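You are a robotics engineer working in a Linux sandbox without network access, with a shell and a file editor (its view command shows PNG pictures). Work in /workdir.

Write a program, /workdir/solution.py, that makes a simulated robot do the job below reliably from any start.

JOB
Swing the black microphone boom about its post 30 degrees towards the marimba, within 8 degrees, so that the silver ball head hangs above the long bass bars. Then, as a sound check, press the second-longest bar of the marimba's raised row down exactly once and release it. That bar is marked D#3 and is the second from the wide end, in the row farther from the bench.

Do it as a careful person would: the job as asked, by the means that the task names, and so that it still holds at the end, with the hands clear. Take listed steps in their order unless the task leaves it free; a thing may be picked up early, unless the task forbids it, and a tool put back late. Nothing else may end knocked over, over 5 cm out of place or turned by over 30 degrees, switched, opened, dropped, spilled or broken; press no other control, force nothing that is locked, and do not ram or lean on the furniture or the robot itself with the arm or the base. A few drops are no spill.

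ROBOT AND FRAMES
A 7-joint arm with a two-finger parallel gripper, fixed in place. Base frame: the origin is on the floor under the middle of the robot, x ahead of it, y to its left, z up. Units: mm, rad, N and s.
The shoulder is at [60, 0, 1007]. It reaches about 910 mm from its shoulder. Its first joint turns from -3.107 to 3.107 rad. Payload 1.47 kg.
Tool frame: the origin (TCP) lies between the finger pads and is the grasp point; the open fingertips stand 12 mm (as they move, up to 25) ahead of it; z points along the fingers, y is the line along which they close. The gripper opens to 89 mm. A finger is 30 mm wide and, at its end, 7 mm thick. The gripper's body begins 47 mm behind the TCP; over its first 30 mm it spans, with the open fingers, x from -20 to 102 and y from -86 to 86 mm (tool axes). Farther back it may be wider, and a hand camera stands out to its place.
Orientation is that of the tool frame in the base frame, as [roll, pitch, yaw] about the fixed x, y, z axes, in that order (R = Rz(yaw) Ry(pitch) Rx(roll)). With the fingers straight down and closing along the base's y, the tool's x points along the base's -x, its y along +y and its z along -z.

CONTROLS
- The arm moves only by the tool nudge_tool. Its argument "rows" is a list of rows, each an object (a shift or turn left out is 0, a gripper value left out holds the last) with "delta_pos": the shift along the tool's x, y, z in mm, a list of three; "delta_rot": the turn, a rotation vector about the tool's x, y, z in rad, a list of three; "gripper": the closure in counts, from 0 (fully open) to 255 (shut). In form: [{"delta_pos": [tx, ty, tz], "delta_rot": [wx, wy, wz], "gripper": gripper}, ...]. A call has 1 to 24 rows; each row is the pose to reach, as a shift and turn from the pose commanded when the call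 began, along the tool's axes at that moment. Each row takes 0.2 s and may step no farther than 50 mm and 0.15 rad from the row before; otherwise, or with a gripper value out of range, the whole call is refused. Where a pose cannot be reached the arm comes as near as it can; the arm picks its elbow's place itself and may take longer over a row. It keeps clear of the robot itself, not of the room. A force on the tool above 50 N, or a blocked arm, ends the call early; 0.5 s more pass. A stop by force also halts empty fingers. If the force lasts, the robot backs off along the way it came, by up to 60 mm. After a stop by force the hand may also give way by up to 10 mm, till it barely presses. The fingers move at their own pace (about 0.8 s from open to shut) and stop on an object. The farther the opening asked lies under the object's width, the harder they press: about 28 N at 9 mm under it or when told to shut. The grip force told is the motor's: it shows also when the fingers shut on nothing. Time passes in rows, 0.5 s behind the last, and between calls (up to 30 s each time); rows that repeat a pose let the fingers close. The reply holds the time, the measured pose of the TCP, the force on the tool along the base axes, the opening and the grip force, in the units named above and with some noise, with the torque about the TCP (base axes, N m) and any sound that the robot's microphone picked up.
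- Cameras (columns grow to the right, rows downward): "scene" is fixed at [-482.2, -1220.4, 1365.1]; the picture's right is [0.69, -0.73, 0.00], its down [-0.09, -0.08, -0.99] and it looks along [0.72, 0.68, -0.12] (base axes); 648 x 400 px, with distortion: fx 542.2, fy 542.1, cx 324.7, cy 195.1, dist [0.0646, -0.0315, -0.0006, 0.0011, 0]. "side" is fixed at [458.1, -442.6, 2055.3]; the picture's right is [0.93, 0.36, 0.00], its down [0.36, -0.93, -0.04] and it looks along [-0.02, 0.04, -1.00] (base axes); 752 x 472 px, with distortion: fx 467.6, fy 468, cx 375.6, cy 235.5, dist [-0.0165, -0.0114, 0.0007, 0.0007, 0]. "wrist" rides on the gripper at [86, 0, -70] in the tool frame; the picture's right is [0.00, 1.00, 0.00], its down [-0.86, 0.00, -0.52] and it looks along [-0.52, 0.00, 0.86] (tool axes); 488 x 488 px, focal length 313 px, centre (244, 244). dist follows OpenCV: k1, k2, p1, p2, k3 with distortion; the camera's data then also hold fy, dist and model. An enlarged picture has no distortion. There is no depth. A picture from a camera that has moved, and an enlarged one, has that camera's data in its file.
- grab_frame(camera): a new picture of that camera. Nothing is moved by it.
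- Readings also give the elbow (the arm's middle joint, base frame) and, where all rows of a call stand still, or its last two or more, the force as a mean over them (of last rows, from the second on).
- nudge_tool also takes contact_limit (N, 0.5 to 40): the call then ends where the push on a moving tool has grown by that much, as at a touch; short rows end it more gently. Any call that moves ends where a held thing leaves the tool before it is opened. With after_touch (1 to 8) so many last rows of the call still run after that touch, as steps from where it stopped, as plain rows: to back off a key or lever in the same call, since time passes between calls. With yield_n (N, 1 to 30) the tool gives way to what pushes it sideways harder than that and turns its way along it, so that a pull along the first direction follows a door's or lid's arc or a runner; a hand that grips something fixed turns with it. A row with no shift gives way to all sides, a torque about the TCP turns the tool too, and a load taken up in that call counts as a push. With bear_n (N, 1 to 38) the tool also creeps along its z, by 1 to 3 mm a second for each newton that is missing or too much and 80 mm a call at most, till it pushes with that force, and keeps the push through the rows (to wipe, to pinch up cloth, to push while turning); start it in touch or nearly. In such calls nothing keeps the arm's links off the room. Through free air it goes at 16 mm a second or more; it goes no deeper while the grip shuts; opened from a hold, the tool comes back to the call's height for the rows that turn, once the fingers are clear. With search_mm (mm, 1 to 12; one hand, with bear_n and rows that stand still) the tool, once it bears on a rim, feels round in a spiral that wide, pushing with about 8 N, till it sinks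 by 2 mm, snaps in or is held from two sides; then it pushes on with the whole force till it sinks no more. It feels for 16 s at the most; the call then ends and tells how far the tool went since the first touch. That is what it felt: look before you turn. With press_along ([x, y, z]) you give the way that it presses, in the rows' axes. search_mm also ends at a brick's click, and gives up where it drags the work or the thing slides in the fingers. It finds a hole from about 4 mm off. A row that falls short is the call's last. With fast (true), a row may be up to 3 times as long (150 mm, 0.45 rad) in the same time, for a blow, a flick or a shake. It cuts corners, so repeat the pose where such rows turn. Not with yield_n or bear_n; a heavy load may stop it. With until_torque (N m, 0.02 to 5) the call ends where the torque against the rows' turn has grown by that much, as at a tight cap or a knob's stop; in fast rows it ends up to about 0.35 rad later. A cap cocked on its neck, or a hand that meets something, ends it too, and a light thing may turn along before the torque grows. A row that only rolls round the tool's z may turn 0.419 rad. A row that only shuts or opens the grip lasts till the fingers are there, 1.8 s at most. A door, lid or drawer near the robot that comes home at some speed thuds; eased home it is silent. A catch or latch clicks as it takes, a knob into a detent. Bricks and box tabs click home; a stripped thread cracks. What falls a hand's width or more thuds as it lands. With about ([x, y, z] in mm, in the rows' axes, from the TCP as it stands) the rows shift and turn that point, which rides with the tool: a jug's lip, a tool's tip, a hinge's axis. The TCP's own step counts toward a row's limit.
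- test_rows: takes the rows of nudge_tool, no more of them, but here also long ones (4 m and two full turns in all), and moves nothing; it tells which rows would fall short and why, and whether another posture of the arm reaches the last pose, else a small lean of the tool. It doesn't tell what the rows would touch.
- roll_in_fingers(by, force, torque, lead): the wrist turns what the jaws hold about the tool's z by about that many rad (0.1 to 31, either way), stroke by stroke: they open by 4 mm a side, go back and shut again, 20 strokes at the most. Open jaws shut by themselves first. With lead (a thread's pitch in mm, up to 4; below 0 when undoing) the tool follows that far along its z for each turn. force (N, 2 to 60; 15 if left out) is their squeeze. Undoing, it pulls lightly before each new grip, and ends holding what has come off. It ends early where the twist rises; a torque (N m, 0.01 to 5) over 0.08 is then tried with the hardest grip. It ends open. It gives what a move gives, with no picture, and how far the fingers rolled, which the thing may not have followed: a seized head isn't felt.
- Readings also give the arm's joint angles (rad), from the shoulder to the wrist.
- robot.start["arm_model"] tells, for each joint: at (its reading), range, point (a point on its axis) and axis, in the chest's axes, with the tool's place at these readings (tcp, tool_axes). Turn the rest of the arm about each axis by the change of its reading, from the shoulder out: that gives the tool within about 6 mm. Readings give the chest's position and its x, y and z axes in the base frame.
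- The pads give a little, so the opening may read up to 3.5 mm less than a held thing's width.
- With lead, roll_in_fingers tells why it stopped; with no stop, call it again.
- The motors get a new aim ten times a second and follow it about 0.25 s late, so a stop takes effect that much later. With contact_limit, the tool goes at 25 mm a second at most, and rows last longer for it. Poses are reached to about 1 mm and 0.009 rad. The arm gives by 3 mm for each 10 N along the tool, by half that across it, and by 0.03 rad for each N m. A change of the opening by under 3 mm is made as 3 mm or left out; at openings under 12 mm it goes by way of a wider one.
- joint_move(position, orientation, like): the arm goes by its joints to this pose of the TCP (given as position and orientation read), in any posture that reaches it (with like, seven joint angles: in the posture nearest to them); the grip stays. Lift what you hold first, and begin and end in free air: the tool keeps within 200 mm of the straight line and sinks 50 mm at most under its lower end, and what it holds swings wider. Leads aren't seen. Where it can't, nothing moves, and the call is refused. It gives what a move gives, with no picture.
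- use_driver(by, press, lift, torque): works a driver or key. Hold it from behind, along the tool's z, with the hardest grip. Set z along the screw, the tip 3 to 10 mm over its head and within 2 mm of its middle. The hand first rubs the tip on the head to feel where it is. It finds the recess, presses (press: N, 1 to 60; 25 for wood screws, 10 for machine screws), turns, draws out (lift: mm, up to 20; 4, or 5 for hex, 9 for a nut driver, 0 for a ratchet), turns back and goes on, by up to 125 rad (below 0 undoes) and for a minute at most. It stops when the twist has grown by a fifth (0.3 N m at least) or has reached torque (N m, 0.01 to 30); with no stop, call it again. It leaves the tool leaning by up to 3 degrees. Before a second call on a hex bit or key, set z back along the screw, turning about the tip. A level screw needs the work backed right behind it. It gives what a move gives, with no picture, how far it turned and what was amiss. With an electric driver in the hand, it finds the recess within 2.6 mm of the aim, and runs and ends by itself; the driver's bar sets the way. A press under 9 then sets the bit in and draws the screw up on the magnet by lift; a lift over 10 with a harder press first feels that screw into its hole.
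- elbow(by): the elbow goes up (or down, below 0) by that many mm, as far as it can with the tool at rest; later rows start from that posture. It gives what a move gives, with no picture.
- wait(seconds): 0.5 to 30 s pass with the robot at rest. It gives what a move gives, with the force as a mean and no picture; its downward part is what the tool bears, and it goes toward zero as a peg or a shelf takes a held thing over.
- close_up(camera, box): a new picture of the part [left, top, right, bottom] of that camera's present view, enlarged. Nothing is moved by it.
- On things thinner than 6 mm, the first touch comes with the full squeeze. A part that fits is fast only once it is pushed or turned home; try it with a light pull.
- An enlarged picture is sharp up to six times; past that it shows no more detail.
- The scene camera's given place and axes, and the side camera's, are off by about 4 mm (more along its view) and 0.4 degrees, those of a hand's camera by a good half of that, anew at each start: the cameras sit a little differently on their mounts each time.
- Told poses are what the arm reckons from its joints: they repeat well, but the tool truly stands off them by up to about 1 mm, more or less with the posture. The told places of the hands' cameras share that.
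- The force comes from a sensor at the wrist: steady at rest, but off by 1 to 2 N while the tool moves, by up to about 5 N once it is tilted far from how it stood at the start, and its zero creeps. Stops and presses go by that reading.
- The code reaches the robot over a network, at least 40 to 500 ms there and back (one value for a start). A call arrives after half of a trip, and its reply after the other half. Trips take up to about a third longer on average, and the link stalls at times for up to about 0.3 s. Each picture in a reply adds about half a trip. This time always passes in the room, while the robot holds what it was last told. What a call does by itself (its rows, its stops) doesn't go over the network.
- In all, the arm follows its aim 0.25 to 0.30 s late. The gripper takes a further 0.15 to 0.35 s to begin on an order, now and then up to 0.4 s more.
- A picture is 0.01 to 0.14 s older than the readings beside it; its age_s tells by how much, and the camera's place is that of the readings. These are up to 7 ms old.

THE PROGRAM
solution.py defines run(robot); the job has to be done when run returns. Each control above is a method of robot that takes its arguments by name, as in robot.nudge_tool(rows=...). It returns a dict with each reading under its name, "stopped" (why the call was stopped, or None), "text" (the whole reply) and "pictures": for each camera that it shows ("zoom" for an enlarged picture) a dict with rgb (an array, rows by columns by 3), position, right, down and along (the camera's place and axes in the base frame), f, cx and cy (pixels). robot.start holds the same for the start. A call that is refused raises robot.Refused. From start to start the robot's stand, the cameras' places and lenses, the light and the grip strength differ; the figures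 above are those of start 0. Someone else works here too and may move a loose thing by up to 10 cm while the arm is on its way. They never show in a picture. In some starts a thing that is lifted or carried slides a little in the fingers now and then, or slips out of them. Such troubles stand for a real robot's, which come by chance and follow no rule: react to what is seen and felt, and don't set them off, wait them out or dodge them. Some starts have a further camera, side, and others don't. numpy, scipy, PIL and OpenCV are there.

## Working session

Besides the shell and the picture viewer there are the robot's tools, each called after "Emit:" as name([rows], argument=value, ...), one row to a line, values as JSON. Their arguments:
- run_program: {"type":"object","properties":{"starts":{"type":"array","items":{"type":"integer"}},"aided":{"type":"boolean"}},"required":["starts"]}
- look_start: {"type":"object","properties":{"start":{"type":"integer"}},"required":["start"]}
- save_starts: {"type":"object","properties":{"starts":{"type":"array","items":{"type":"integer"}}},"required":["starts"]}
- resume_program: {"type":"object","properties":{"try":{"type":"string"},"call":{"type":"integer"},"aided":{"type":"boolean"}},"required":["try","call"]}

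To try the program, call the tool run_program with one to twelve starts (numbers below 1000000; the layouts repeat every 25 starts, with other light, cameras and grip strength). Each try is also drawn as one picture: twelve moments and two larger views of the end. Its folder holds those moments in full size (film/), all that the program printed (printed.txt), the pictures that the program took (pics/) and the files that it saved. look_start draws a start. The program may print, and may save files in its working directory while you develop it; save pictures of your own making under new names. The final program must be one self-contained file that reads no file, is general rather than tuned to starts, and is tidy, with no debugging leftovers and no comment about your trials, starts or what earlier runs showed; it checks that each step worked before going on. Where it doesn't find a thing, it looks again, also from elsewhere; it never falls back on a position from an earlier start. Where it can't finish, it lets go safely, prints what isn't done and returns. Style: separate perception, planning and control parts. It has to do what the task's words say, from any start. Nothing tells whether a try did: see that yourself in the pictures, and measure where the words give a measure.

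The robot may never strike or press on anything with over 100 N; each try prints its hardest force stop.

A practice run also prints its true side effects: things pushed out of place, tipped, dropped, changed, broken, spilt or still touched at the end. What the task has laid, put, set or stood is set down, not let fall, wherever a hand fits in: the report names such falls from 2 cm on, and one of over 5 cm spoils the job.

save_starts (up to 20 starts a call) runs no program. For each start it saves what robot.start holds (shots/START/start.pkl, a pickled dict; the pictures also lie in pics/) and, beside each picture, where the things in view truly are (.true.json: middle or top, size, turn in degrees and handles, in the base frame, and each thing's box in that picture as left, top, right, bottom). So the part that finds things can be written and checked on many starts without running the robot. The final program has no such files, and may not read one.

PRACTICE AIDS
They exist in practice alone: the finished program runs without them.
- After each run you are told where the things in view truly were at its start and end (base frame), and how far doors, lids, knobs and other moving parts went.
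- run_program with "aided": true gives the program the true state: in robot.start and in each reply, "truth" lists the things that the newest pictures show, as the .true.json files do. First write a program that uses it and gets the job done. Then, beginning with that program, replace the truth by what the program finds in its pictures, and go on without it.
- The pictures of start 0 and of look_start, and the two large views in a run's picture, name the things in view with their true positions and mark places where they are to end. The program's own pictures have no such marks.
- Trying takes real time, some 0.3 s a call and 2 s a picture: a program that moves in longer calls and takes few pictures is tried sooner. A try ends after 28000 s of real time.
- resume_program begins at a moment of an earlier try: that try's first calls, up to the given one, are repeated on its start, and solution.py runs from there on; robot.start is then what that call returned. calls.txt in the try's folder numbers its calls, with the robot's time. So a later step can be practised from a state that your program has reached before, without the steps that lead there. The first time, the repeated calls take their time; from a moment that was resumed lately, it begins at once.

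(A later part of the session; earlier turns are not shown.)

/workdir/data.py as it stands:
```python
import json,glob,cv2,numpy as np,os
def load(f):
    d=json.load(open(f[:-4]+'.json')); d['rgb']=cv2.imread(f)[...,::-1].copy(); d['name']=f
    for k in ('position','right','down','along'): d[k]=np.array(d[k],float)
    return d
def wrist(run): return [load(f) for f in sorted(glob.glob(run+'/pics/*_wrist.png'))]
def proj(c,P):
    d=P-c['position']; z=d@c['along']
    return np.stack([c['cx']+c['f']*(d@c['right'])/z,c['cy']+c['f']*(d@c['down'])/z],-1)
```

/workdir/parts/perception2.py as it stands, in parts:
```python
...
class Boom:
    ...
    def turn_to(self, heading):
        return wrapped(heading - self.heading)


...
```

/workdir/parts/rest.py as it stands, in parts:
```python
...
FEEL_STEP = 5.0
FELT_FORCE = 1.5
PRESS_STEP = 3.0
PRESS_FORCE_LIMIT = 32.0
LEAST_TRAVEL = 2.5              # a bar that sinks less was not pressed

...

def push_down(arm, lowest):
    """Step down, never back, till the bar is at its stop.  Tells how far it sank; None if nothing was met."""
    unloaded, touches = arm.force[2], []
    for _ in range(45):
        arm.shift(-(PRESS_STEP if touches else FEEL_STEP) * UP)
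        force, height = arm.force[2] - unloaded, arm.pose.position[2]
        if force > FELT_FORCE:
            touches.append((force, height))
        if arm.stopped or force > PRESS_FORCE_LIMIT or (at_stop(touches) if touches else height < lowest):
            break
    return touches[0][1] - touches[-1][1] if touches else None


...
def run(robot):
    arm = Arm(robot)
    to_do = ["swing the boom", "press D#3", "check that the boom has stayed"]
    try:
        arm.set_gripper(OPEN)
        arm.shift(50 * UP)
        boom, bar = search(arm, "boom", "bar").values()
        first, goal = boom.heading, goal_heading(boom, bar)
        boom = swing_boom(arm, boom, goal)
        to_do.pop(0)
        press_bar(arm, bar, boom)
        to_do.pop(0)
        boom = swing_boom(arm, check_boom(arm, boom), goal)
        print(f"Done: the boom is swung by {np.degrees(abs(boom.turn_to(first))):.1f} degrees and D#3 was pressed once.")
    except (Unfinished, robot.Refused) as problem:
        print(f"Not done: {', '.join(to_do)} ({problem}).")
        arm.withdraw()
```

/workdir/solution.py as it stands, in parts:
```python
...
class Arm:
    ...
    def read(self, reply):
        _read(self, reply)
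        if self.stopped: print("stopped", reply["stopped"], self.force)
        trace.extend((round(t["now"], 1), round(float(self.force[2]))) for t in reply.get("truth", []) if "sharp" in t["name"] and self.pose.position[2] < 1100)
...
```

```bash
cd /workdir && python - <<'EOF'
def edit(path,pairs):
    s=open(path).read()
    for a,b in pairs:
        assert s.count(a)==1,a
        s=s.replace(a,b)
    open(path,'w').write(s)
edit('parts/rest.py',[
('FELT_FORCE = 1.5','FELT_FORCE = 2.0'),
('LEAST_TRAVEL = 2.5 ','LEAST_TRAVEL = 2.0 '),
('''        if force > FELT_FORCE:
            touches.append((force, height))
''','''        touches = [*touches, (force, height)] if force > FELT_FORCE else []
'''),
('''def push_down(arm, lowest):
    """Step down, never back, till the bar is at its stop.  Tells how far it sank; None if nothing was met."""
''','''def push_down(arm, lowest):
    """Step down, never back, to the bar's stop.  Tells how far it sank; None if nothing was met."""
'''),
('for _ in range(45):','for _ in range(MOST_STEPS):'),
('PRESS_STEP = 3.0\n','PRESS_STEP = 3.0\nMOST_STEPS = 45\n'),
('''        print(f"Done: the boom is swung by {np.degrees(abs(boom.turn_to(first))):.1f} degrees and D#3 was pressed once.")
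''','''        swung = np.degrees(abs(boom.turn_to(first)))
        print(f"Done: the boom is swung by {swung:.1f} degrees and D#3 was pressed once.")
'''),
])
EOF
cat parts/perception2.py parts/rest.py > solution.py; cp solution.py parts/main.py; awk 'length>115{print FILENAME": "FNR": "length}' solution.py; python -m pyflakes solution.py 2>&1 | head; sed -n '/^# Planning/,$p' solution.py
```

```text
python3.13: No module named pyflakes
# Planning
# =============================================================================

SHOULDER = np.array([60.0, 0.0, 1007.0])
SWING = np.radians(30)

# Rounds of pictures, as (bearing in degrees, distance from the shoulder, height, tilt in degrees).
SURVEYS = [
    [(bearing, (400, 520)[i % 2], 1440, 52) for i, bearing in enumerate(range(-75, 76, 25))],
    [(bearing, (580, 440)[i % 2], 1420, 44) for i, bearing in enumerate(range(-88, 89, 22))],
    [(bearing, (360, 480)[i % 2], 1500, 60) for i, bearing in enumerate(range(-88, 89, 22))],
]

GRIP_REACHES = (370, 330, 410, 350)     # from the hinge, one for each attempt
GRIP_TILT = np.radians(48)
STAND_OFF = 120.0

PRESS_DISTANCES = (100, 80, 60)         # from the bar's free end
PRESS_TILT = np.radians(30)
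HAND_CLEARANCE = 160.0                  # from the boom, seen from above
CLOSE_LOOK = 390.0                      # the camera's height over the bar

# In tool axes: the hand camera, and the lowest edge of the shut and tilted fingers.
CAMERA = np.array([86.0, 0.0, -70.0])
FINGER_EDGE = np.array([-15.0, 0.0, 25.0])


@dataclass(frozen=True)
class Pose:
    position: np.ndarray
    rotation: Rotation

    @property
    def forward(self):
        return self.rotation.apply([0.0, 0.0, 1.0])

    def shifted(self, offset):
        return Pose(self.position + offset, self.rotation)

    def turned(self, centre, angle):
        """This pose carried round the upright axis through the centre."""
        turn = Rotation.from_rotvec(angle * UP)
        return Pose(centre + turn.apply(self.position - centre), turn * self.rotation)

    def way_to(self, other):
        """The shift and the rotation vector that lead to the other pose, in tool axes."""
        back = self.rotation.inv()
        return back.apply(other.position - self.position), (back * other.rotation).as_rotvec()


def bearing_of(point):
    return heading_of(point - SHOULDER)


def outward(direction, point):
    """This direction or its opposite, whichever leads away from the robot at the point."""
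    return direction if direction @ (point - SHOULDER) > 0 else -direction


def tilted(heading, tilt):
    """Fingers down and tilted towards the heading, with the camera on top."""
    return Rotation.from_euler("ZYX", [heading, -tilt, np.pi])


def lookout(bearing, distance=480, height=1440, tilt=np.radians(52)):
    """A pose high above the work, looking outward and down."""
    return Pose(SHOULDER * [1, 1, 0] + distance * level(bearing) + height * UP, tilted(bearing, tilt))


def survey_poses(survey, hand):
    """The round's lookouts, beginning on the hand's side."""
    poses = [lookout(np.radians(bearing), distance, height, np.radians(tilt))
             for bearing, distance, height, tilt in survey]
    return poses if bearing_of(hand.position) < 0 else poses[::-1]


def transit_poses(start, goal, sweep=np.radians(45)):
    """The way to the goal in short arcs over the work."""
    first, last = bearing_of(start.position), bearing_of(goal.position)
    bearings = np.linspace(first, last, int(abs(last - first) / sweep) + 2)
    return [lookout(bearing) for bearing in bearings[1:-1]] + [goal]


def straight_poses(start, goal, step):
    """Evenly spaced poses from just after the start to the goal."""
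    shift, turn = start.way_to(goal)
    count = 1 + int(max(np.linalg.norm(shift) / step, np.linalg.norm(turn) / 0.08))
    return [Pose(start.position + part * (goal.position - start.position),
                 start.rotation * Rotation.from_rotvec(part * turn))
            for part in np.arange(1, count + 1) / count]


def goal_heading(boom, bar):
    """The boom's heading once it is swung towards the bass bars."""
    side = boom.turn_to(heading_of(bar.point(bar.length / 2) - boom.hinge))
    return boom.heading + np.copysign(SWING, side)


def plan_swing(boom, goal, reach):
    """Poses above the bare tube and before it, and the arc from gripping it to the goal heading."""
    along = level(boom.heading)
    forward = outward(np.cross(along, UP), boom.hinge) * np.sin(GRIP_TILT) - UP * np.cos(GRIP_TILT)
    grip = Pose(boom.point(reach), Rotation.from_matrix(np.c_[-along, np.cross(along, forward), forward]))
    before = grip.shifted(-STAND_OFF * forward)
    arc = [grip.turned(boom.hinge, angle) for angle in np.linspace(0, boom.turn_to(goal), 21)]
    return before.shifted(STAND_OFF * UP), before, arc


def press_distance(bar, boom):
    """How far from the bar's free end to press, so that the hand stays clear of the boom."""
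    for distance in PRESS_DISTANCES:
        point = bar.point(distance)
        nearest = boom.point(np.clip((point - boom.hinge) @ level(boom.heading), 0, HEAD_REACH))
        if np.linalg.norm((point - nearest)[:2]) > HAND_CLEARANCE:
            return distance
    raise Unfinished("the boom leaves the hand no room above the bar")


def plan_press(bar, distance):
    """The pose with the camera right above the place to press, and the one with the shut fingers on it."""
    point = bar.point(distance)
    rotation = tilted(heading_of(outward(bar.treble, point)), PRESS_TILT)
    return (Pose(point + CLOSE_LOOK * UP - rotation.apply(CAMERA), rotation),
            Pose(point - rotation.apply(FINGER_EDGE), rotation))


# =============================================================================
# Control: the arm
# =============================================================================

OPEN, SHUT = 0, 255
MOST_ROWS = 24
TRANSIT_POSTURE = [-0.3, 0.0, 1.35, 0.0, 1.2, 0.0]      # joints 2 to 7, with the elbow up
CLEAR_HEIGHT = 1330.0           # the hand is well above boom and microphone
TOUCH_LIMIT = 8.0


class Arm:
    """The robot's controls and its latest readings.  Moves tell whether the hand arrived."""

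    def __init__(self, robot):
        self.robot = robot
        self._read(robot.start)

    def _read(self, reply):
        self.pose = Pose(np.array(reply["position"], float), Rotation.from_euler("xyz", reply["orientation"]))
        self.force = np.array(reply["contact_force"], float)
        self.width = reply["width"]
        self.stopped = bool(reply.get("stopped"))

    def _rows(self, poses, **more):
        return [{"delta_pos": shift.tolist(), "delta_rot": turn.tolist(), **more}
                for shift, turn in map(self.pose.way_to, poses)]

    def _is_at(self, pose):
        shift, turn = self.pose.way_to(pose)
        return not self.stopped and np.linalg.norm(shift) < 10 and np.linalg.norm(turn) < 0.06

    def look(self):
        return View(self.robot.grab_frame(camera="wrist")["pictures"]["wrist"])

    def can_follow(self, poses):
        return "fall short" not in self.robot.test_rows(rows=self._rows(poses))["text"]

    def follow(self, poses, **limits):
        for first in range(0, len(poses), MOST_ROWS):
            part = poses[first:first + MOST_ROWS]
            self._read(self.robot.nudge_tool(rows=self._rows(part), **limits))
            if not self._is_at(part[-1]):
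                return False
        return True

    def move(self, goal, step=30.0, **limits):
        return self.follow(straight_poses(self.pose, goal, step), **limits)

    def feel_way(self, goal):
        """Move slowly, and stop at a touch."""
        return self.move(goal, step=8.0, contact_limit=TOUCH_LIMIT)

    def shift(self, offset):
        return self.move(self.pose.shifted(offset))

    def transit(self, goal):
        """Go through free air, by the joints."""
        for pose in transit_poses(self.pose, goal):
            try:
                self._read(self.robot.joint_move(position=pose.position.tolist(),
                                                 orientation=pose.rotation.as_euler("xyz").tolist(),
                                                 like=[float(bearing_of(pose.position)), *TRANSIT_POSTURE]))
            except self.robot.Refused:
                return False
            if self.stopped:
                raise Unfinished("the arm was stopped on its way")
        return self._is_at(goal)

    def set_gripper(self, closure):
        self._read(self.robot.nudge_tool(rows=self._rows([self.pose], gripper=closure)))

    def withdraw(self):
        """Open the hand, back away along the fingers and rise clear of everything."""
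        self.set_gripper(OPEN)
        if self.pose.position[2] < CLEAR_HEIGHT:
            self.shift(-STAND_OFF * self.pose.forward)
            self.shift(max(0.0, CLEAR_HEIGHT - self.pose.position[2]) * UP)


# =============================================================================
# Control: the job
# =============================================================================

SWING_AIM = np.radians(3)       # a larger error is corrected
SWING_TOLERANCE = np.radians(7)
SWING_FORCE_LIMIT = 25.0
TUBE_WIDTHS = (12.0, 22.0)      # openings that show the tube between the fingers

PRESS_ATTEMPTS = 3
FEEL_RANGE = 55.0               # the bar is felt for this far above and below where it was seen
FEEL_STEP = 5.0
FELT_FORCE = 2.0
PRESS_STEP = 3.0
MOST_STEPS = 45
PRESS_FORCE_LIMIT = 32.0
LEAST_TRAVEL = 2.0              # a bar that sinks less was not pressed

FINDERS = {"boom": find_boom, "bar": find_bar}


def search(arm, *names):
    """The named things, from a round of pictures; while one is missing, more are taken from elsewhere."""
    views, found = [], dict.fromkeys(names)
    for survey in SURVEYS:
        views += [arm.look() for pose in survey_poses(survey, arm.pose) if arm.transit(pose)]
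        if views:
            found = {name: thing or FINDERS[name](views) for name, thing in found.items()}
        if all(found.values()):
            return found
    raise Unfinished("could not find the " + " or the ".join(name for name in names if not found[name]))


def check_boom(arm, boom):
    """Look where the boom stands now."""
    seen = arm.transit(lookout(bearing_of(boom.point(GRIP_REACHES[0])))) and track_boom(arm.look(), boom)
    return seen or search(arm, "boom")["boom"]


def grip_and_turn(arm, boom, goal, reach):
    """Take the boom by its tube, lead it towards the goal heading and let go.  False if it wasn't gripped."""
    above, before, arc = plan_swing(boom, goal, reach)
    if not (arm.transit(above) and arm.can_follow([before, *arc])):
        return False
    seen = track_boom(arm.look(), boom)
    if seen is None or abs(seen.turn_to(boom.heading)) > np.radians(1.5):
        return False
    gripped = False
    if arm.move(before) and arm.feel_way(arc[0]):
        arm.set_gripper(SHUT)
        gripped = TUBE_WIDTHS[0] < arm.width < TUBE_WIDTHS[1]
    if gripped:
        arm.follow(arc[1:], contact_limit=SWING_FORCE_LIMIT)
    arm.withdraw()
    return gripped


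def swing_boom(arm, boom, goal):
    """Turn the boom till it is seen to stand at the goal heading."""
    for reach in GRIP_REACHES:
        if abs(boom.turn_to(goal)) < SWING_AIM:
            break
        if grip_and_turn(arm, boom, goal, reach):
            boom = check_boom(arm, replace(boom, heading=goal))
        else:
            boom = search(arm, "boom")["boom"]
    if abs(boom.turn_to(goal)) > SWING_TOLERANCE:
        raise Unfinished(f"the boom stands {np.degrees(abs(boom.turn_to(goal))):.0f} degrees off its goal")
    return boom


def at_stop(touches):
    """Whether the last few newtons of these (force, height) readings brought the hand no lower."""
    force, height = touches[-1]
    lighter = [earlier for push, earlier in touches if push < force - 6.0]
    return bool(lighter) and lighter[-1] - height < 0.5


def push_down(arm, lowest):
    """Step down, never back, to the bar's stop.  Tells how far it sank; None if nothing was met."""
    unloaded, touches = arm.force[2], []
    for _ in range(MOST_STEPS):
        arm.shift(-(PRESS_STEP if touches else FEEL_STEP) * UP)
        force, height = arm.force[2] - unloaded, arm.pose.position[2]
        touches = [*touches, (force, height)] if force > FELT_FORCE else []
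        if arm.stopped or force > PRESS_FORCE_LIMIT or (at_stop(touches) if touches else height < lowest):
            break
    return touches[0][1] - touches[-1][1] if touches else None


def stroke(arm, bar, distance):
    """Come down on the bar, press and release it.  Tells how far it sank; None if it wasn't touched."""
    hover, _ = plan_press(bar, distance)
    if not (arm.transit(lookout(bearing_of(hover.position), 520)) and arm.move(hover)):
        return None
    bar = recentre_bar(arm.look(), bar, distance)
    if bar is None:
        return None
    _, touch = plan_press(bar, distance)
    high, ready, deepest = (touch.shifted(height * UP) for height in (2 * FEEL_RANGE, FEEL_RANGE, -FEEL_RANGE))
    if not (arm.can_follow([high, deepest]) and arm.move(high)):
        return None
    arm.set_gripper(SHUT)
    if not arm.feel_way(ready):
        raise Unfinished("the fingers met something above the bar")
    travel = push_down(arm, deepest.position[2])
    arm.shift(3 * FEEL_RANGE * UP)
    if arm.pose.position[2] < ready.position[2]:
        raise Unfinished("the hand did not come off the bar")
    return travel


def press_bar(arm, bar, boom):
    """Press the bar once.  Only a stroke that did not touch it is tried again."""
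    for attempt in range(PRESS_ATTEMPTS):
        if attempt > 0:
            bar = search(arm, "bar")["bar"]
        travel = stroke(arm, bar, press_distance(bar, boom))
        arm.withdraw()
        if travel is not None:
            if travel < LEAST_TRAVEL:
                raise Unfinished("the bar did not give way")
            return
    raise Unfinished("the fingers did not reach the bar")


def run(robot):
    arm = Arm(robot)
    to_do = ["swing the boom", "press D#3", "check that the boom has stayed"]
    try:
        arm.set_gripper(OPEN)
        arm.shift(50 * UP)
        boom, bar = search(arm, "boom", "bar").values()
        first, goal = boom.heading, goal_heading(boom, bar)
        boom = swing_boom(arm, boom, goal)
        to_do.pop(0)
        press_bar(arm, bar, boom)
        to_do.pop(0)
        boom = swing_boom(arm, check_boom(arm, boom), goal)
        swung = np.degrees(abs(boom.turn_to(first)))
        print(f"Done: the boom is swung by {swung:.1f} degrees and D#3 was pressed once.")
    except (Unfinished, robot.Refused) as problem:
        print(f"Not done: {', '.join(to_do)} ({problem}).")
        arm.withdraw()
```

Emit:
run_program(starts=[1000,1001,1002,1003,1004,1005,1006,1007,1008,1009,1010,1011])

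```text
start 1000: the program ran to its end; ended at 107 s after 64 calls; force stops 0; side effects: none; picture: runs/013_start1000/film.png
truly, at the start (base frame, mm): microphone boom middle [282.0, -778.0, 1115.0], turned to 25.0 degrees (shut 0.0, open 100.0); bass d sharp bar middle [725.0, -146.0, 862.0], slid to -0.0 (shut 0.0, open 5.0); boom extension middle [370.0, -281.0, 1116.0], slid to -0.0 (shut 0.0, open 200.0); ball-head microphone middle [361.0, -110.0, 1095.0], turned to 40.0 degrees (shut 0.0, open 70.0); boom clutch middle [357.0, -358.0, 1116.0], turned to 0.0 degrees (shut 0.0, open 90.0); microphone wing nut middle [417.0, -145.0, 1116.0], turned to -0.0 degrees (shut 0.0, open 90.0)
truly, at the end (base frame, mm): microphone boom middle [317.0, -794.0, 1115.0], turned to 55.1 degrees (shut 0.0, open 100.0); bass d sharp bar middle [725.0, -146.0, 862.0], slid to -0.0 (shut 0.0, open 5.0); boom clutch middle [592.0, -468.0, 1116.0], turned to 0.0 degrees (shut 0.0, open 90.0); boom extension middle [642.0, -408.0, 1116.0], slid to 0.0 (shut 0.0, open 200.0)
truly, parts that move: microphone boom turns from 0 (shut) to 100 (open) degrees: 25 at the start, 24.9 to 55.1 on the way, 55.1 at the end; bass d sharp bar slides from 0 (shut) to 5 (open) mm: -0 at the start, -0 to 5 on the way, -0 at the end; boom extension slides from 0 (shut) to 200 (open) mm: -0 at the start, -0 to -0 on the way, 0 at the end; ball-head microphone turns from 0 (shut) to 70 (open) degrees: 40 at the start, 40 to 40 on the way, 40 at the end; boom clutch turns from 0 (shut) to 90 (open) degrees: 0 at the start, 0 to 0 on the way, 0 at the end; microphone wing nut turns from 0 (shut) to 90 (open) degrees: -0 at the start, -0 to -0 on the way, -0 at the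 end; bass c bar slides from 0 (shut) to 5 (open) mm: 0 at the start, 0 to 0 on the way, 0 at the end; tuner power key slides from 0 (shut) to 2 (open) mm: -0 at the start, -0 to -0 on the way, -0 at the end
Done: the boom is swung by 29.9 degrees and D#3 was pressed once.

start 1001: the program ran to its end; ended at 109 s after 62 calls; force stops 0; side effects: none; picture: runs/013_start1001/film.png
truly, at the start (base frame, mm): microphone boom middle [821.0, -421.0, 1115.0], turned to 25.0 degrees (shut 0.0, open 100.0); bass d sharp bar middle [687.0, 339.0, 862.0], slid to -0.0 (shut 0.0, open 5.0); ball-head microphone middle [403.0, 106.0, 1095.0], turned to 40.0 degrees (shut 0.0, open 70.0); microphone wing nut middle [468.0, 122.0, 1116.0], turned to -0.0 degrees (shut 0.0, open 90.0); boom extension middle [531.0, -8.0, 1116.0], slid to -0.0 (shut 0.0, open 200.0); boom clutch middle [576.0, -71.0, 1116.0], turned to 0.0 degrees (shut 0.0, open 90.0)
truly, at the end (base frame, mm): microphone boom middle [856.0, -408.0, 1115.0], turned to 54.8 degrees (shut 0.0, open 100.0); bass d sharp bar middle [687.0, 339.0, 862.0], slid to -0.0 (shut 0.0, open 5.0); boom clutch middle [817.0, 17.0, 1116.0], turned to 0.0 degrees (shut 0.0, open 90.0)
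truly, parts that move: microphone boom turns from 0 (shut) to 100 (open) degrees: 25 at the start, 24.7 to 54.8 on the way, 54.8 at the end; bass d sharp bar slides from 0 (shut) to 5 (open) mm: -0 at the start, -0 to 5 on the way, -0 at the end; ball-head microphone turns from 0 (shut) to 70 (open) degrees: 40 at the start, 40 to 40 on the way, 40 at the end; microphone wing nut turns from 0 (shut) to 90 (open) degrees: -0 at the start, -0 to -0 on the way, -0 at the end; boom extension slides from 0 (shut) to 200 (open) mm: -0 at the start, -0 to -0 on the way, 0 at the end; boom clutch turns from 0 (shut) to 90 (open) degrees: 0 at the start, 0 to 0 on the way, 0 at the end; bass c bar slides from 0 (shut) to 5 (open) mm: 0 at the start, 0 to 0 on the way, 0 at the end; tuner power key slides from 0 (shut) to 2 (open) mm: -0 at the start, -0 to -0 on the way, -0 at the end
Done: the boom is swung by 29.9 degrees and D#3 was pressed once.

start 1002: the program ran to its end; ended at 99 s after 66 calls; force stops 0; side effects: none; picture: runs/013_start1002/film.png
truly, at the start (base frame, mm): microphone boom middle [232.0, -778.0, 1115.0], turned to 25.0 degrees (shut 0.0, open 100.0); bass d sharp bar middle [675.0, -146.0, 862.0], slid to -0.0 (shut 0.0, open 5.0); microphone wing nut middle [367.0, -145.0, 1116.0], turned to -0.0 degrees (shut 0.0, open 90.0); boom extension middle [320.0, -281.0, 1116.0], slid to -0.0 (shut 0.0, open 200.0); ball-head microphone middle [311.0, -110.0, 1095.0], turned to 40.0 degrees (shut 0.0, open 70.0); boom clutch middle [307.0, -358.0, 1116.0], turned to 0.0 degrees (shut 0.0, open 90.0)
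truly, at the end (base frame, mm): microphone boom middle [266.0, -794.0, 1115.0], turned to 54.9 degrees (shut 0.0, open 100.0); bass d sharp bar middle [675.0, -146.0, 862.0], slid to 0.0 (shut 0.0, open 5.0); boom clutch middle [541.0, -467.0, 1116.0], turned to 0.0 degrees (shut 0.0, open 90.0); boom extension middle [591.0, -407.0, 1116.0], slid to 0.0 (shut 0.0, open 200.0)
truly, parts that move: microphone boom turns from 0 (shut) to 100 (open) degrees: 25 at the start, 25 to 54.9 on the way, 54.9 at the end; bass d sharp bar slides from 0 (shut) to 5 (open) mm: -0 at the start, -0 to 5 on the way, 0 at the end; microphone wing nut turns from 0 (shut) to 90 (open) degrees: -0 at the start, -0 to -0 on the way, -0 at the end; boom extension slides from 0 (shut) to 200 (open) mm: -0 at the start, -0 to -0 on the way, 0 at the end; ball-head microphone turns from 0 (shut) to 70 (open) degrees: 40 at the start, 40 to 40 on the way, 40 at the end; boom clutch turns from 0 (shut) to 90 (open) degrees: 0 at the start, 0 to 0 on the way, 0 at the end; bass c bar slides from 0 (shut) to 5 (open) mm: 0 at the start, 0 to 0 on the way, 0 at the end; tuner power key slides from 0 (shut) to 2 (open) mm: -0 at the start, -0 to -0 on the way, -0 at the end
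Done: the boom is swung by 30.0 degrees and D#3 was pressed once.

start 1003: the program ran to its end; ended at 97 s after 65 calls; force stops 0; side effects: none; picture: runs/013_start1003/film.png
truly, at the start (base frame, mm): microphone boom middle [282.0, -778.0, 1115.0], turned to 25.0 degrees (shut 0.0, open 100.0); bass d sharp bar middle [725.0, -146.0, 862.0], slid to -0.0 (shut 0.0, open 5.0); boom extension middle [370.0, -281.0, 1116.0], slid to -0.0 (shut 0.0, open 200.0); boom clutch middle [357.0, -358.0, 1116.0], turned to 0.0 degrees (shut 0.0, open 90.0); ball-head microphone middle [361.0, -110.0, 1095.0], turned to 40.0 degrees (shut 0.0, open 70.0); microphone wing nut middle [417.0, -145.0, 1116.0], turned to -0.0 degrees (shut 0.0, open 90.0)
truly, at the end (base frame, mm): microphone boom middle [316.0, -794.0, 1115.0], turned to 54.8 degrees (shut 0.0, open 100.0); bass d sharp bar middle [725.0, -146.0, 862.0], slid to 0.0 (shut 0.0, open 5.0); boom clutch middle [590.0, -466.0, 1116.0], turned to 0.0 degrees (shut 0.0, open 90.0); boom extension middle [640.0, -407.0, 1116.0], slid to 0.0 (shut 0.0, open 200.0)
truly, parts that move: microphone boom turns from 0 (shut) to 100 (open) degrees: 25 at the start, 24.8 to 54.9 on the way, 54.8 at the end; bass d sharp bar slides from 0 (shut) to 5 (open) mm: -0 at the start, -0 to 5 on the way, 0 at the end; boom extension slides from 0 (shut) to 200 (open) mm: -0 at the start, -0 to -0 on the way, 0 at the end; boom clutch turns from 0 (shut) to 90 (open) degrees: 0 at the start, 0 to 0 on the way, 0 at the end; ball-head microphone turns from 0 (shut) to 70 (open) degrees: 40 at the start, 40 to 40 on the way, 40 at the end; microphone wing nut turns from 0 (shut) to 90 (open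) degrees: -0 at the start, -0 to -0 on the way, -0 at the end; bass c bar slides from 0 (shut) to 5 (open) mm: 0 at the start, 0 to 0 on the way, 0 at the end; tuner pitch dial turns from -45 (shut) to 45 (open) degrees: 45 at the start, 45 to 45 on the way, 45 at the end
Done: the boom is swung by 29.9 degrees and D#3 was pressed once.

start 1004: the program ran to its end; ended at 107 s after 64 calls; force stops 0; side effects: none; picture: runs/013_start1004/film.png
truly, at the start (base frame, mm): microphone boom middle [821.0, -421.0, 1115.0], turned to 25.0 degrees (shut 0.0, open 100.0); bass d sharp bar middle [687.0, 339.0, 862.0], slid to -0.0 (shut 0.0, open 5.0); ball-head microphone middle [403.0, 107.0, 1095.0], turned to 40.0 degrees (shut 0.0, open 70.0); boom extension middle [531.0, -8.0, 1116.0], slid to -0.0 (shut 0.0, open 200.0); microphone wing nut middle [468.0, 122.0, 1116.0], turned to -0.0 degrees (shut 0.0, open 90.0); boom clutch middle [576.0, -71.0, 1116.0], turned to 0.0 degrees (shut 0.0, open 90.0)
truly, at the end (base frame, mm): microphone boom middle [857.0, -408.0, 1115.0], turned to 55.2 degrees (shut 0.0, open 100.0); bass d sharp bar middle [687.0, 339.0, 862.0], slid to -0.0 (shut 0.0, open 5.0); boom clutch middle [820.0, 18.0, 1116.0], turned to 0.0 degrees (shut 0.0, open 90.0)
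truly, parts that move: microphone boom turns from 0 (shut) to 100 (open) degrees: 25 at the start, 25 to 55.2 on the way, 55.2 at the end; bass d sharp bar slides from 0 (shut) to 5 (open) mm: -0 at the start, -0 to 5 on the way, -0 at the end; ball-head microphone turns from 0 (shut) to 70 (open) degrees: 40 at the start, 40 to 40 on the way, 40 at the end; boom extension slides from 0 (shut) to 200 (open) mm: -0 at the start, -0 to -0 on the way, 0 at the end; microphone wing nut turns from 0 (shut) to 90 (open) degrees: -0 at the start, -0 to -0 on the way, -0 at the end; boom clutch turns from 0 (shut) to 90 (open) degrees: 0 at the start, 0 to 0 on the way, 0 at the end; bass c bar slides from 0 (shut) to 5 (open) mm: 0 at the start, 0 to 0 on the way, 0 at the end; tuner power key slides from 0 (shut) to 2 (open) mm: -0 at the start, -0 to -0 on the way, -0 at the end
Done: the boom is swung by 30.3 degrees and D#3 was pressed once.

start 1005: the program ran to its end; ended at 26 s after 35 calls; force stops 0; side effects: none; picture: runs/013_start1005/film.png
truly, at the start (base frame, mm): microphone boom middle [232.0, -778.0, 1115.0], turned to 25.0 degrees (shut 0.0, open 100.0); bass d sharp bar middle [675.0, -146.0, 862.0], slid to -0.0 (shut 0.0, open 5.0); microphone wing nut middle [367.0, -145.0, 1116.0], turned to -0.0 degrees (shut 0.0, open 90.0); boom extension middle [320.0, -281.0, 1116.0], slid to -0.0 (shut 0.0, open 200.0); ball-head microphone middle [311.0, -110.0, 1095.0], turned to 40.0 degrees (shut 0.0, open 70.0); boom clutch middle [307.0, -358.0, 1116.0], turned to 0.0 degrees (shut 0.0, open 90.0)
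truly, at the end (base frame, mm): microphone boom middle [232.0, -778.0, 1115.0], turned to 25.0 degrees (shut 0.0, open 100.0); bass d sharp bar middle [675.0, -146.0, 862.0], slid to -0.0 (shut 0.0, open 5.0)
truly, parts that move: microphone boom turns from 0 (shut) to 100 (open) degrees: 25 at the start, 25 to 25 on the way, 25 at the end; bass d sharp bar slides from 0 (shut) to 5 (open) mm: -0 at the start, -0 to -0 on the way, -0 at the end; microphone wing nut turns from 0 (shut) to 90 (open) degrees: -0 at the start, -0 to -0 on the way, -0 at the end; boom extension slides from 0 (shut) to 200 (open) mm: -0 at the start, -0 to -0 on the way, -0 at the end; ball-head microphone turns from 0 (shut) to 70 (open) degrees: 40 at the start, 40 to 40 on the way, 40 at the end; boom clutch turns from 0 (shut) to 90 (open) degrees: 0 at the start, 0 to 0 on the way, 0 at the end
Not done: swing the boom, press D#3, check that the boom has stayed (could not find the boom).

start 1006: the program ran to its end; ended at 120 s after 73 calls; force stops 0; side effects: none; picture: runs/013_start1006/film.png
truly, at the start (base frame, mm): microphone boom middle [332.0, -828.0, 1115.0], turned to 25.0 degrees (shut 0.0, open 100.0); bass d sharp bar middle [775.0, -196.0, 862.0], slid to -0.0 (shut 0.0, open 5.0); boom clutch middle [407.0, -408.0, 1116.0], turned to 0.0 degrees (shut 0.0, open 90.0); boom extension middle [420.0, -331.0, 1116.0], slid to -0.0 (shut 0.0, open 200.0); ball-head microphone middle [411.0, -160.0, 1095.0], turned to 40.0 degrees (shut 0.0, open 70.0)
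truly, at the end (base frame, mm): microphone boom middle [366.0, -844.0, 1115.0], turned to 54.9 degrees (shut 0.0, open 100.0); bass d sharp bar middle [775.0, -196.0, 862.0], slid to 0.0 (shut 0.0, open 5.0)
truly, parts that move: microphone boom turns from 0 (shut) to 100 (open) degrees: 25 at the start, 25 to 54.9 on the way, 54.9 at the end; bass d sharp bar slides from 0 (shut) to 5 (open) mm: -0 at the start, -0 to 5 on the way, 0 at the end; boom clutch turns from 0 (shut) to 90 (open) degrees: 0 at the start, 0 to 0 on the way, 0 at the end; boom extension slides from 0 (shut) to 200 (open) mm: -0 at the start, -0 to -0 on the way, 0 at the end; ball-head microphone turns from 0 (shut) to 70 (open) degrees: 40 at the start, 40 to 40 on the way, 40 at the end; microphone wing nut turns from 0 (shut) to 90 (open) degrees: -0 at the start, -0 to -0 on the way, -0 at the end; bass c bar slides from 0 (shut) to 5 (open) mm: 0 at the start, 0 to 0 on the way, 0 at the end; tuner power key slides from 0 (shut) to 2 (open) mm: -0 at the start, -0 to -0 on the way, -0 at the end
Done: the boom is swung by 29.9 degrees and D#3 was pressed once.

start 1007: the program ran to its end; ended at 122 s after 66 calls; force stops 0; side effects: none; picture: runs/013_start1007/film.png
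truly, at the start (base frame, mm): microphone boom middle [821.0, -421.0, 1115.0], turned to 25.0 degrees (shut 0.0, open 100.0); bass d sharp bar middle [687.0, 339.0, 862.0], slid to -0.0 (shut 0.0, open 5.0); ball-head microphone middle [403.0, 107.0, 1095.0], turned to 40.0 degrees (shut 0.0, open 70.0); microphone wing nut middle [468.0, 122.0, 1116.0], turned to -0.0 degrees (shut 0.0, open 90.0); boom extension middle [531.0, -8.0, 1116.0], slid to -0.0 (shut 0.0, open 200.0); boom clutch middle [576.0, -71.0, 1116.0], turned to 0.0 degrees (shut 0.0, open 90.0)
truly, at the end (base frame, mm): microphone boom middle [857.0, -408.0, 1115.0], turned to 55.5 degrees (shut 0.0, open 100.0); bass d sharp bar middle [687.0, 339.0, 862.0], slid to -0.0 (shut 0.0, open 5.0); boom clutch middle [823.0, 18.0, 1116.0], turned to 0.0 degrees (shut 0.0, open 90.0)
truly, parts that move: microphone boom turns from 0 (shut) to 100 (open) degrees: 25 at the start, 25 to 55.5 on the way, 55.5 at the end; bass d sharp bar slides from 0 (shut) to 5 (open) mm: -0 at the start, -0 to 5 on the way, -0 at the end; ball-head microphone turns from 0 (shut) to 70 (open) degrees: 40 at the start, 40 to 40 on the way, 40 at the end; microphone wing nut turns from 0 (shut) to 90 (open) degrees: -0 at the start, -0 to -0 on the way, -0 at the end; boom extension slides from 0 (shut) to 200 (open) mm: -0 at the start, -0 to -0 on the way, 0 at the end; boom clutch turns from 0 (shut) to 90 (open) degrees: 0 at the start, 0 to 0 on the way, 0 at the end; bass c bar slides from 0 (shut) to 5 (open) mm: 0 at the start, 0 to 0 on the way, 0 at the end; bass d bar slides from 0 (shut) to 5 (open) mm: -0 at the start, -0 to -0 on the way, -0 at the end
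Done: the boom is swung by 30.3 degrees and D#3 was pressed once.

start 1008: the program ran to its end; ended at 112 s after 66 calls; force stops 0; side effects: none; picture: runs/013_start1008/film.png
truly, at the start (base frame, mm): microphone boom middle [282.0, -828.0, 1115.0], turned to 25.0 degrees (shut 0.0, open 100.0); bass d sharp bar middle [725.0, -196.0, 862.0], slid to -0.0 (shut 0.0, open 5.0); boom extension middle [370.0, -331.0, 1116.0], slid to -0.0 (shut 0.0, open 200.0); boom clutch middle [357.0, -408.0, 1116.0], turned to 0.0 degrees (shut 0.0, open 90.0); ball-head microphone middle [361.0, -160.0, 1095.0], turned to 40.0 degrees (shut 0.0, open 70.0); microphone wing nut middle [417.0, -195.0, 1116.0], turned to -0.0 degrees (shut 0.0, open 90.0)
truly, at the end (base frame, mm): microphone boom middle [317.0, -845.0, 1115.0], turned to 55.3 degrees (shut 0.0, open 100.0); bass d sharp bar middle [725.0, -196.0, 862.0], slid to -0.0 (shut 0.0, open 5.0); boom clutch middle [593.0, -519.0, 1116.0], turned to 0.0 degrees (shut 0.0, open 90.0); boom extension middle [643.0, -460.0, 1116.0], slid to 0.0 (shut 0.0, open 200.0)
truly, parts that move: microphone boom turns from 0 (shut) to 100 (open) degrees: 25 at the start, 25 to 55.3 on the way, 55.3 at the end; bass d sharp bar slides from 0 (shut) to 5 (open) mm: -0 at the start, -0 to 5 on the way, -0 at the end; boom extension slides from 0 (shut) to 200 (open) mm: -0 at the start, -0 to -0 on the way, 0 at the end; boom clutch turns from 0 (shut) to 90 (open) degrees: 0 at the start, 0 to 0 on the way, 0 at the end; ball-head microphone turns from 0 (shut) to 70 (open) degrees: 40 at the start, 40 to 40 on the way, 40 at the end; microphone wing nut turns from 0 (shut) to 90 (open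) degrees: -0 at the start, -0 to -0 on the way, -0 at the end; bass c bar slides from 0 (shut) to 5 (open) mm: 0 at the start, 0 to 0 on the way, 0 at the end; tuner power key slides from 0 (shut) to 2 (open) mm: -0 at the start, -0 to -0 on the way, -0 at the end
Done: the boom is swung by 30.3 degrees and D#3 was pressed once.

start 1009: the program ran to its end; ended at 94 s after 63 calls; force stops 0; side effects: none; picture: runs/013_start1009/film.png
truly, at the start (base frame, mm): microphone boom middle [282.0, -778.0, 1115.0], turned to 25.0 degrees (shut 0.0, open 100.0); bass d sharp bar middle [725.0, -146.0, 862.0], slid to -0.0 (shut 0.0, open 5.0); boom clutch middle [357.0, -358.0, 1116.0], turned to 0.0 degrees (shut 0.0, open 90.0); boom extension middle [370.0, -281.0, 1116.0], slid to -0.0 (shut 0.0, open 200.0); ball-head microphone middle [361.0, -110.0, 1095.0], turned to 40.0 degrees (shut 0.0, open 70.0); microphone wing nut middle [417.0, -145.0, 1116.0], turned to -0.0 degrees (shut 0.0, open 90.0)
truly, at the end (base frame, mm): microphone boom middle [316.0, -794.0, 1115.0], turned to 54.8 degrees (shut 0.0, open 100.0); bass d sharp bar middle [725.0, -146.0, 862.0], slid to -0.0 (shut 0.0, open 5.0); boom clutch middle [590.0, -466.0, 1116.0], turned to 0.0 degrees (shut 0.0, open 90.0); boom extension middle [639.0, -406.0, 1116.0], slid to 0.0 (shut 0.0, open 200.0)
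truly, parts that move: microphone boom turns from 0 (shut) to 100 (open) degrees: 25 at the start, 25 to 54.8 on the way, 54.8 at the end; bass d sharp bar slides from 0 (shut) to 5 (open) mm: -0 at the start, -0 to 5 on the way, -0 at the end; boom clutch turns from 0 (shut) to 90 (open) degrees: 0 at the start, 0 to 0 on the way, 0 at the end; boom extension slides from 0 (shut) to 200 (open) mm: -0 at the start, -0 to -0 on the way, 0 at the end; ball-head microphone turns from 0 (shut) to 70 (open) degrees: 40 at the start, 40 to 40 on the way, 40 at the end; microphone wing nut turns from 0 (shut) to 90 (open) degrees: -0 at the start, -0 to -0 on the way, -0 at the end; bass c bar slides from 0 (shut) to 5 (open) mm: 0 at the start, 0 to 0 on the way, 0 at the end; tuner power key slides from 0 (shut) to 2 (open) mm: -0 at the start, -0 to -0 on the way, -0 at the end
Done: the boom is swung by 29.7 degrees and D#3 was pressed once.

start 1010: the program ran to its end; ended at 109 s after 62 calls; force stops 0; side effects: none; picture: runs/013_start1010/film.png
truly, at the start (base frame, mm): microphone boom middle [821.0, -421.0, 1115.0], turned to 25.0 degrees (shut 0.0, open 100.0); bass d sharp bar middle [687.0, 339.0, 862.0], slid to -0.0 (shut 0.0, open 5.0); ball-head microphone middle [403.0, 107.0, 1095.0], turned to 40.0 degrees (shut 0.0, open 70.0); microphone wing nut middle [468.0, 122.0, 1116.0], turned to -0.0 degrees (shut 0.0, open 90.0); boom extension middle [531.0, -8.0, 1116.0], slid to -0.0 (shut 0.0, open 200.0); boom clutch middle [576.0, -71.0, 1116.0], turned to 0.0 degrees (shut 0.0, open 90.0)
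truly, at the end (base frame, mm): microphone boom middle [856.0, -408.0, 1115.0], turned to 54.9 degrees (shut 0.0, open 100.0); bass d sharp bar middle [687.0, 339.0, 862.0], slid to -0.0 (shut 0.0, open 5.0); boom clutch middle [819.0, 17.0, 1116.0], turned to 0.0 degrees (shut 0.0, open 90.0)
truly, parts that move: microphone boom turns from 0 (shut) to 100 (open) degrees: 25 at the start, 25 to 54.9 on the way, 54.9 at the end; bass d sharp bar slides from 0 (shut) to 5 (open) mm: -0 at the start, -0 to 5 on the way, -0 at the end; ball-head microphone turns from 0 (shut) to 70 (open) degrees: 40 at the start, 40 to 40 on the way, 40 at the end; microphone wing nut turns from 0 (shut) to 90 (open) degrees: -0 at the start, -0 to -0 on the way, -0 at the end; boom extension slides from 0 (shut) to 200 (open) mm: -0 at the start, -0 to -0 on the way, 0 at the end; boom clutch turns from 0 (shut) to 90 (open) degrees: 0 at the start, 0 to 0 on the way, 0 at the end; bass c bar slides from 0 (shut) to 5 (open) mm: 0 at the start, 0 to 0 on the way, 0 at the end; tuner power key slides from 0 (shut) to 2 (open) mm: -0 at the start, -0 to -0 on the way, -0 at the end
Done: the boom is swung by 29.9 degrees and D#3 was pressed once.

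start 1011: the program ran to its end; ended at 106 s after 65 calls; force stops 0; side effects: none; picture: runs/013_start1011/film.png
truly, at the start (base frame, mm): microphone boom middle [232.0, -778.0, 1115.0], turned to 25.0 degrees (shut 0.0, open 100.0); bass d sharp bar middle [675.0, -146.0, 862.0], slid to -0.0 (shut 0.0, open 5.0); microphone wing nut middle [367.0, -145.0, 1116.0], turned to -0.0 degrees (shut 0.0, open 90.0); boom extension middle [320.0, -281.0, 1116.0], slid to -0.0 (shut 0.0, open 200.0); ball-head microphone middle [311.0, -110.0, 1095.0], turned to 40.0 degrees (shut 0.0, open 70.0); boom clutch middle [307.0, -358.0, 1116.0], turned to 0.0 degrees (shut 0.0, open 90.0)
truly, at the end (base frame, mm): microphone boom middle [266.0, -794.0, 1115.0], turned to 54.6 degrees (shut 0.0, open 100.0); bass d sharp bar middle [675.0, -146.0, 862.0], slid to -0.0 (shut 0.0, open 5.0); boom clutch middle [539.0, -465.0, 1116.0], turned to 0.0 degrees (shut 0.0, open 90.0); boom extension middle [588.0, -405.0, 1116.0], slid to 0.0 (shut 0.0, open 200.0)
truly, parts that move: microphone boom turns from 0 (shut) to 100 (open) degrees: 25 at the start, 24.9 to 54.6 on the way, 54.6 at the end; bass d sharp bar slides from 0 (shut) to 5 (open) mm: -0 at the start, -0 to 5 on the way, -0 at the end; microphone wing nut turns from 0 (shut) to 90 (open) degrees: -0 at the start, -0 to -0 on the way, -0 at the end; boom extension slides from 0 (shut) to 200 (open) mm: -0 at the start, -0 to -0 on the way, 0 at the end; ball-head microphone turns from 0 (shut) to 70 (open) degrees: 40 at the start, 40 to 40 on the way, 40 at the end; boom clutch turns from 0 (shut) to 90 (open) degrees: 0 at the start, 0 to 0 on the way, 0 at the end;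 bass c bar slides from 0 (shut) to 5 (open) mm: 0 at the start, 0 to 0 on the way, 0 at the end; tuner power key slides from 0 (shut) to 2 (open) mm: -0 at the start, -0 to -0 on the way, -0 at the end
Done: the boom is swung by 29.7 degrees and D#3 was pressed once.
```

```bash
cd /workdir && cat runs/013_start1005/calls.txt | tr '\n' ';'; ls runs/013_start1005/pics; python - <<'EOF'
from data import wrist
import numpy as np
for p in wrist('runs/013_start1005'): print(p['name'][-14:],p['position'].round(),p['along'].round(2))
EOF
OMP_NUM_THREADS=1 python evalp.py full runs/013_*
```

```text
1 0.8 s nudge_tool;2 2.1 s nudge_tool;3 8.2 s joint_move;4 8.3 s grab_frame;5 9.7 s joint_move;6 9.9 s grab_frame;7 12.1 s joint_move;8 12.2 s grab_frame;9 13.6 s joint_move;10 13.7 s grab_frame;11 15.9 s joint_move;12 16.0 s grab_frame;13 18.2 s joint_move;14 18.3 s grab_frame;15 19.7 s joint_move;16 19.8 s grab_frame;17 26.4 s nudge_tool;000_scene.json
000_scene.png
000_side.json
000_side.png
000_wrist.json
000_wrist.png
022_wrist.json
022_wrist.png
024_wrist.json
024_wrist.png
026_wrist.json
026_wrist.png
029_wrist.json
029_wrist.png
031_wrist.json
031_wrist.png
033_wrist.json
033_wrist.png
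036_wrist.json
036_wrist.png
/000_wrist.png [ 181. -178. 1390.] [ 0.52  0.   -0.86]
/022_wrist.png [ 247. -422. 1610.] [ 0.2  -0.44 -0.88]
/024_wrist.png [ 306. -237. 1610.] [ 0.35 -0.34 -0.88]
/026_wrist.png [ 487. -174. 1611.] [ 0.45 -0.18 -0.88]
/029_wrist.png [ 400.   -0. 1611.] [ 0.48 -0.   -0.88]
/031_wrist.png [ 487.  170. 1611.] [ 0.45  0.18 -0.88]
/033_wrist.png [ 306.  238. 1609.] [ 0.35  0.34 -0.87]
/036_wrist.png [ 249.  423. 1608.] [ 0.19  0.44 -0.88]
013_start1000  boom [-5.4 -1.3 -3.4] -0.10deg sup 579 r 0.39 n>100 2 | bar [ 3.9  3.  -5. ] L378 p60.0 | -0.0 s154 r0.34 | -30.0 s294 r0.33 | -29.9 s290 r0.32 | rec [-0.6 
013_start1001  boom [-1.2  1.9 -2.2] -0.01deg sup 551 r 0.29 n>100 3 | bar [-3.6 -0.8 -6. ] L380 p59.0 | -0.2 s136 r0.30 | -30.0 s194 r0.21 | -29.9 s197 r0.21 | rec [-2.6 
013_start1002  boom [ 0.1 -1.9 -0.9] -0.04deg sup 520 r 0.42 n>100 2 | bar [1.  7.3 1. ] L378 p59.0 | -0.0 s136 r0.30 | -30.2 s325 r0.36 | -30.0 s320 r0.36 | rec [0.5 7
013_start1003  boom [ 0.1  2.6 -0.7] -0.13deg sup 574 r 0.39 n>100 2 | bar [-1.1  3.6 -1. ] L382 p60.0 | -0.0 s158 r0.35 | -29.9 s277 r0.31 | -29.9 s272 r0.31 | rec [-3.6 
013_start1004  boom [5.1 2.9 4.7] 0.10deg sup 624 r 0.34 n>100 3 | bar [-3.   1.6  1. ] L372 p60.0 | 0.4 s130 r0.29 | -30.2 s261 r0.29 | -30.3 s254 r0.28 | rec [-4.  
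013_start1005  boom NONE | bar [-6.3  8.7 18. ] L380 p58.0
013_start1006  boom [ 1.1 -3.  -1.6] 0.14deg sup 459 r 0.36 n>100 2 | bar [-0.9  6.6 -1. ] L374 p59.0
013_start1007  boom [ 8.7  3.6 10.6] -0.25deg sup 559 r 0.30 n>100 3 | bar [-9.2  4.4 11. ] L376 p58.0 | 0.4 s122 r0.27 | -30.3 s254 r0.28 | -30.3 s250 r0.28 | rec [-3.2 
013_start1008  boom [-0.   1.6  2.5] -0.15deg sup 463 r 0.30 n>100 2 | bar [-2.7  2.4  2. ] L382 p58.0 | 0.1 s95 r0.21 | -30.3 s234 r0.26 | -30.3 s221 r0.24 | rec [-2.7 
013_start1009  boom [ 2.2 -0.9  0.4] 0.08deg sup 566 r 0.38 n>100 3 | bar [-2.   8.9 -8. ] L380 p58.0 | -0.0 s151 r0.34 | -29.9 s249 r0.28 | -29.7 s245 r0.27 | rec [-3.  
013_start1010  boom [6.1 6.8 4.4] -0.43deg sup 620 r 0.33 n>100 3 | bar [-7.2  2.7  4. ] L372 p60.0 | 0.1 s179 r0.39 | -29.7 s288 r0.31 | -29.9 s285 r0.31 | rec [-3.7 
013_start1011  boom [ 0.9 -0.3 -1.7] 0.10deg sup 502 r 0.40 n>100 2 | bar [-2.2  8.  -1. ] L376 p59.0 | -0.2 s139 r0.31 | -29.7 s303 r0.34 | -29.7 s307 r0.34 | rec [-2.7 
```

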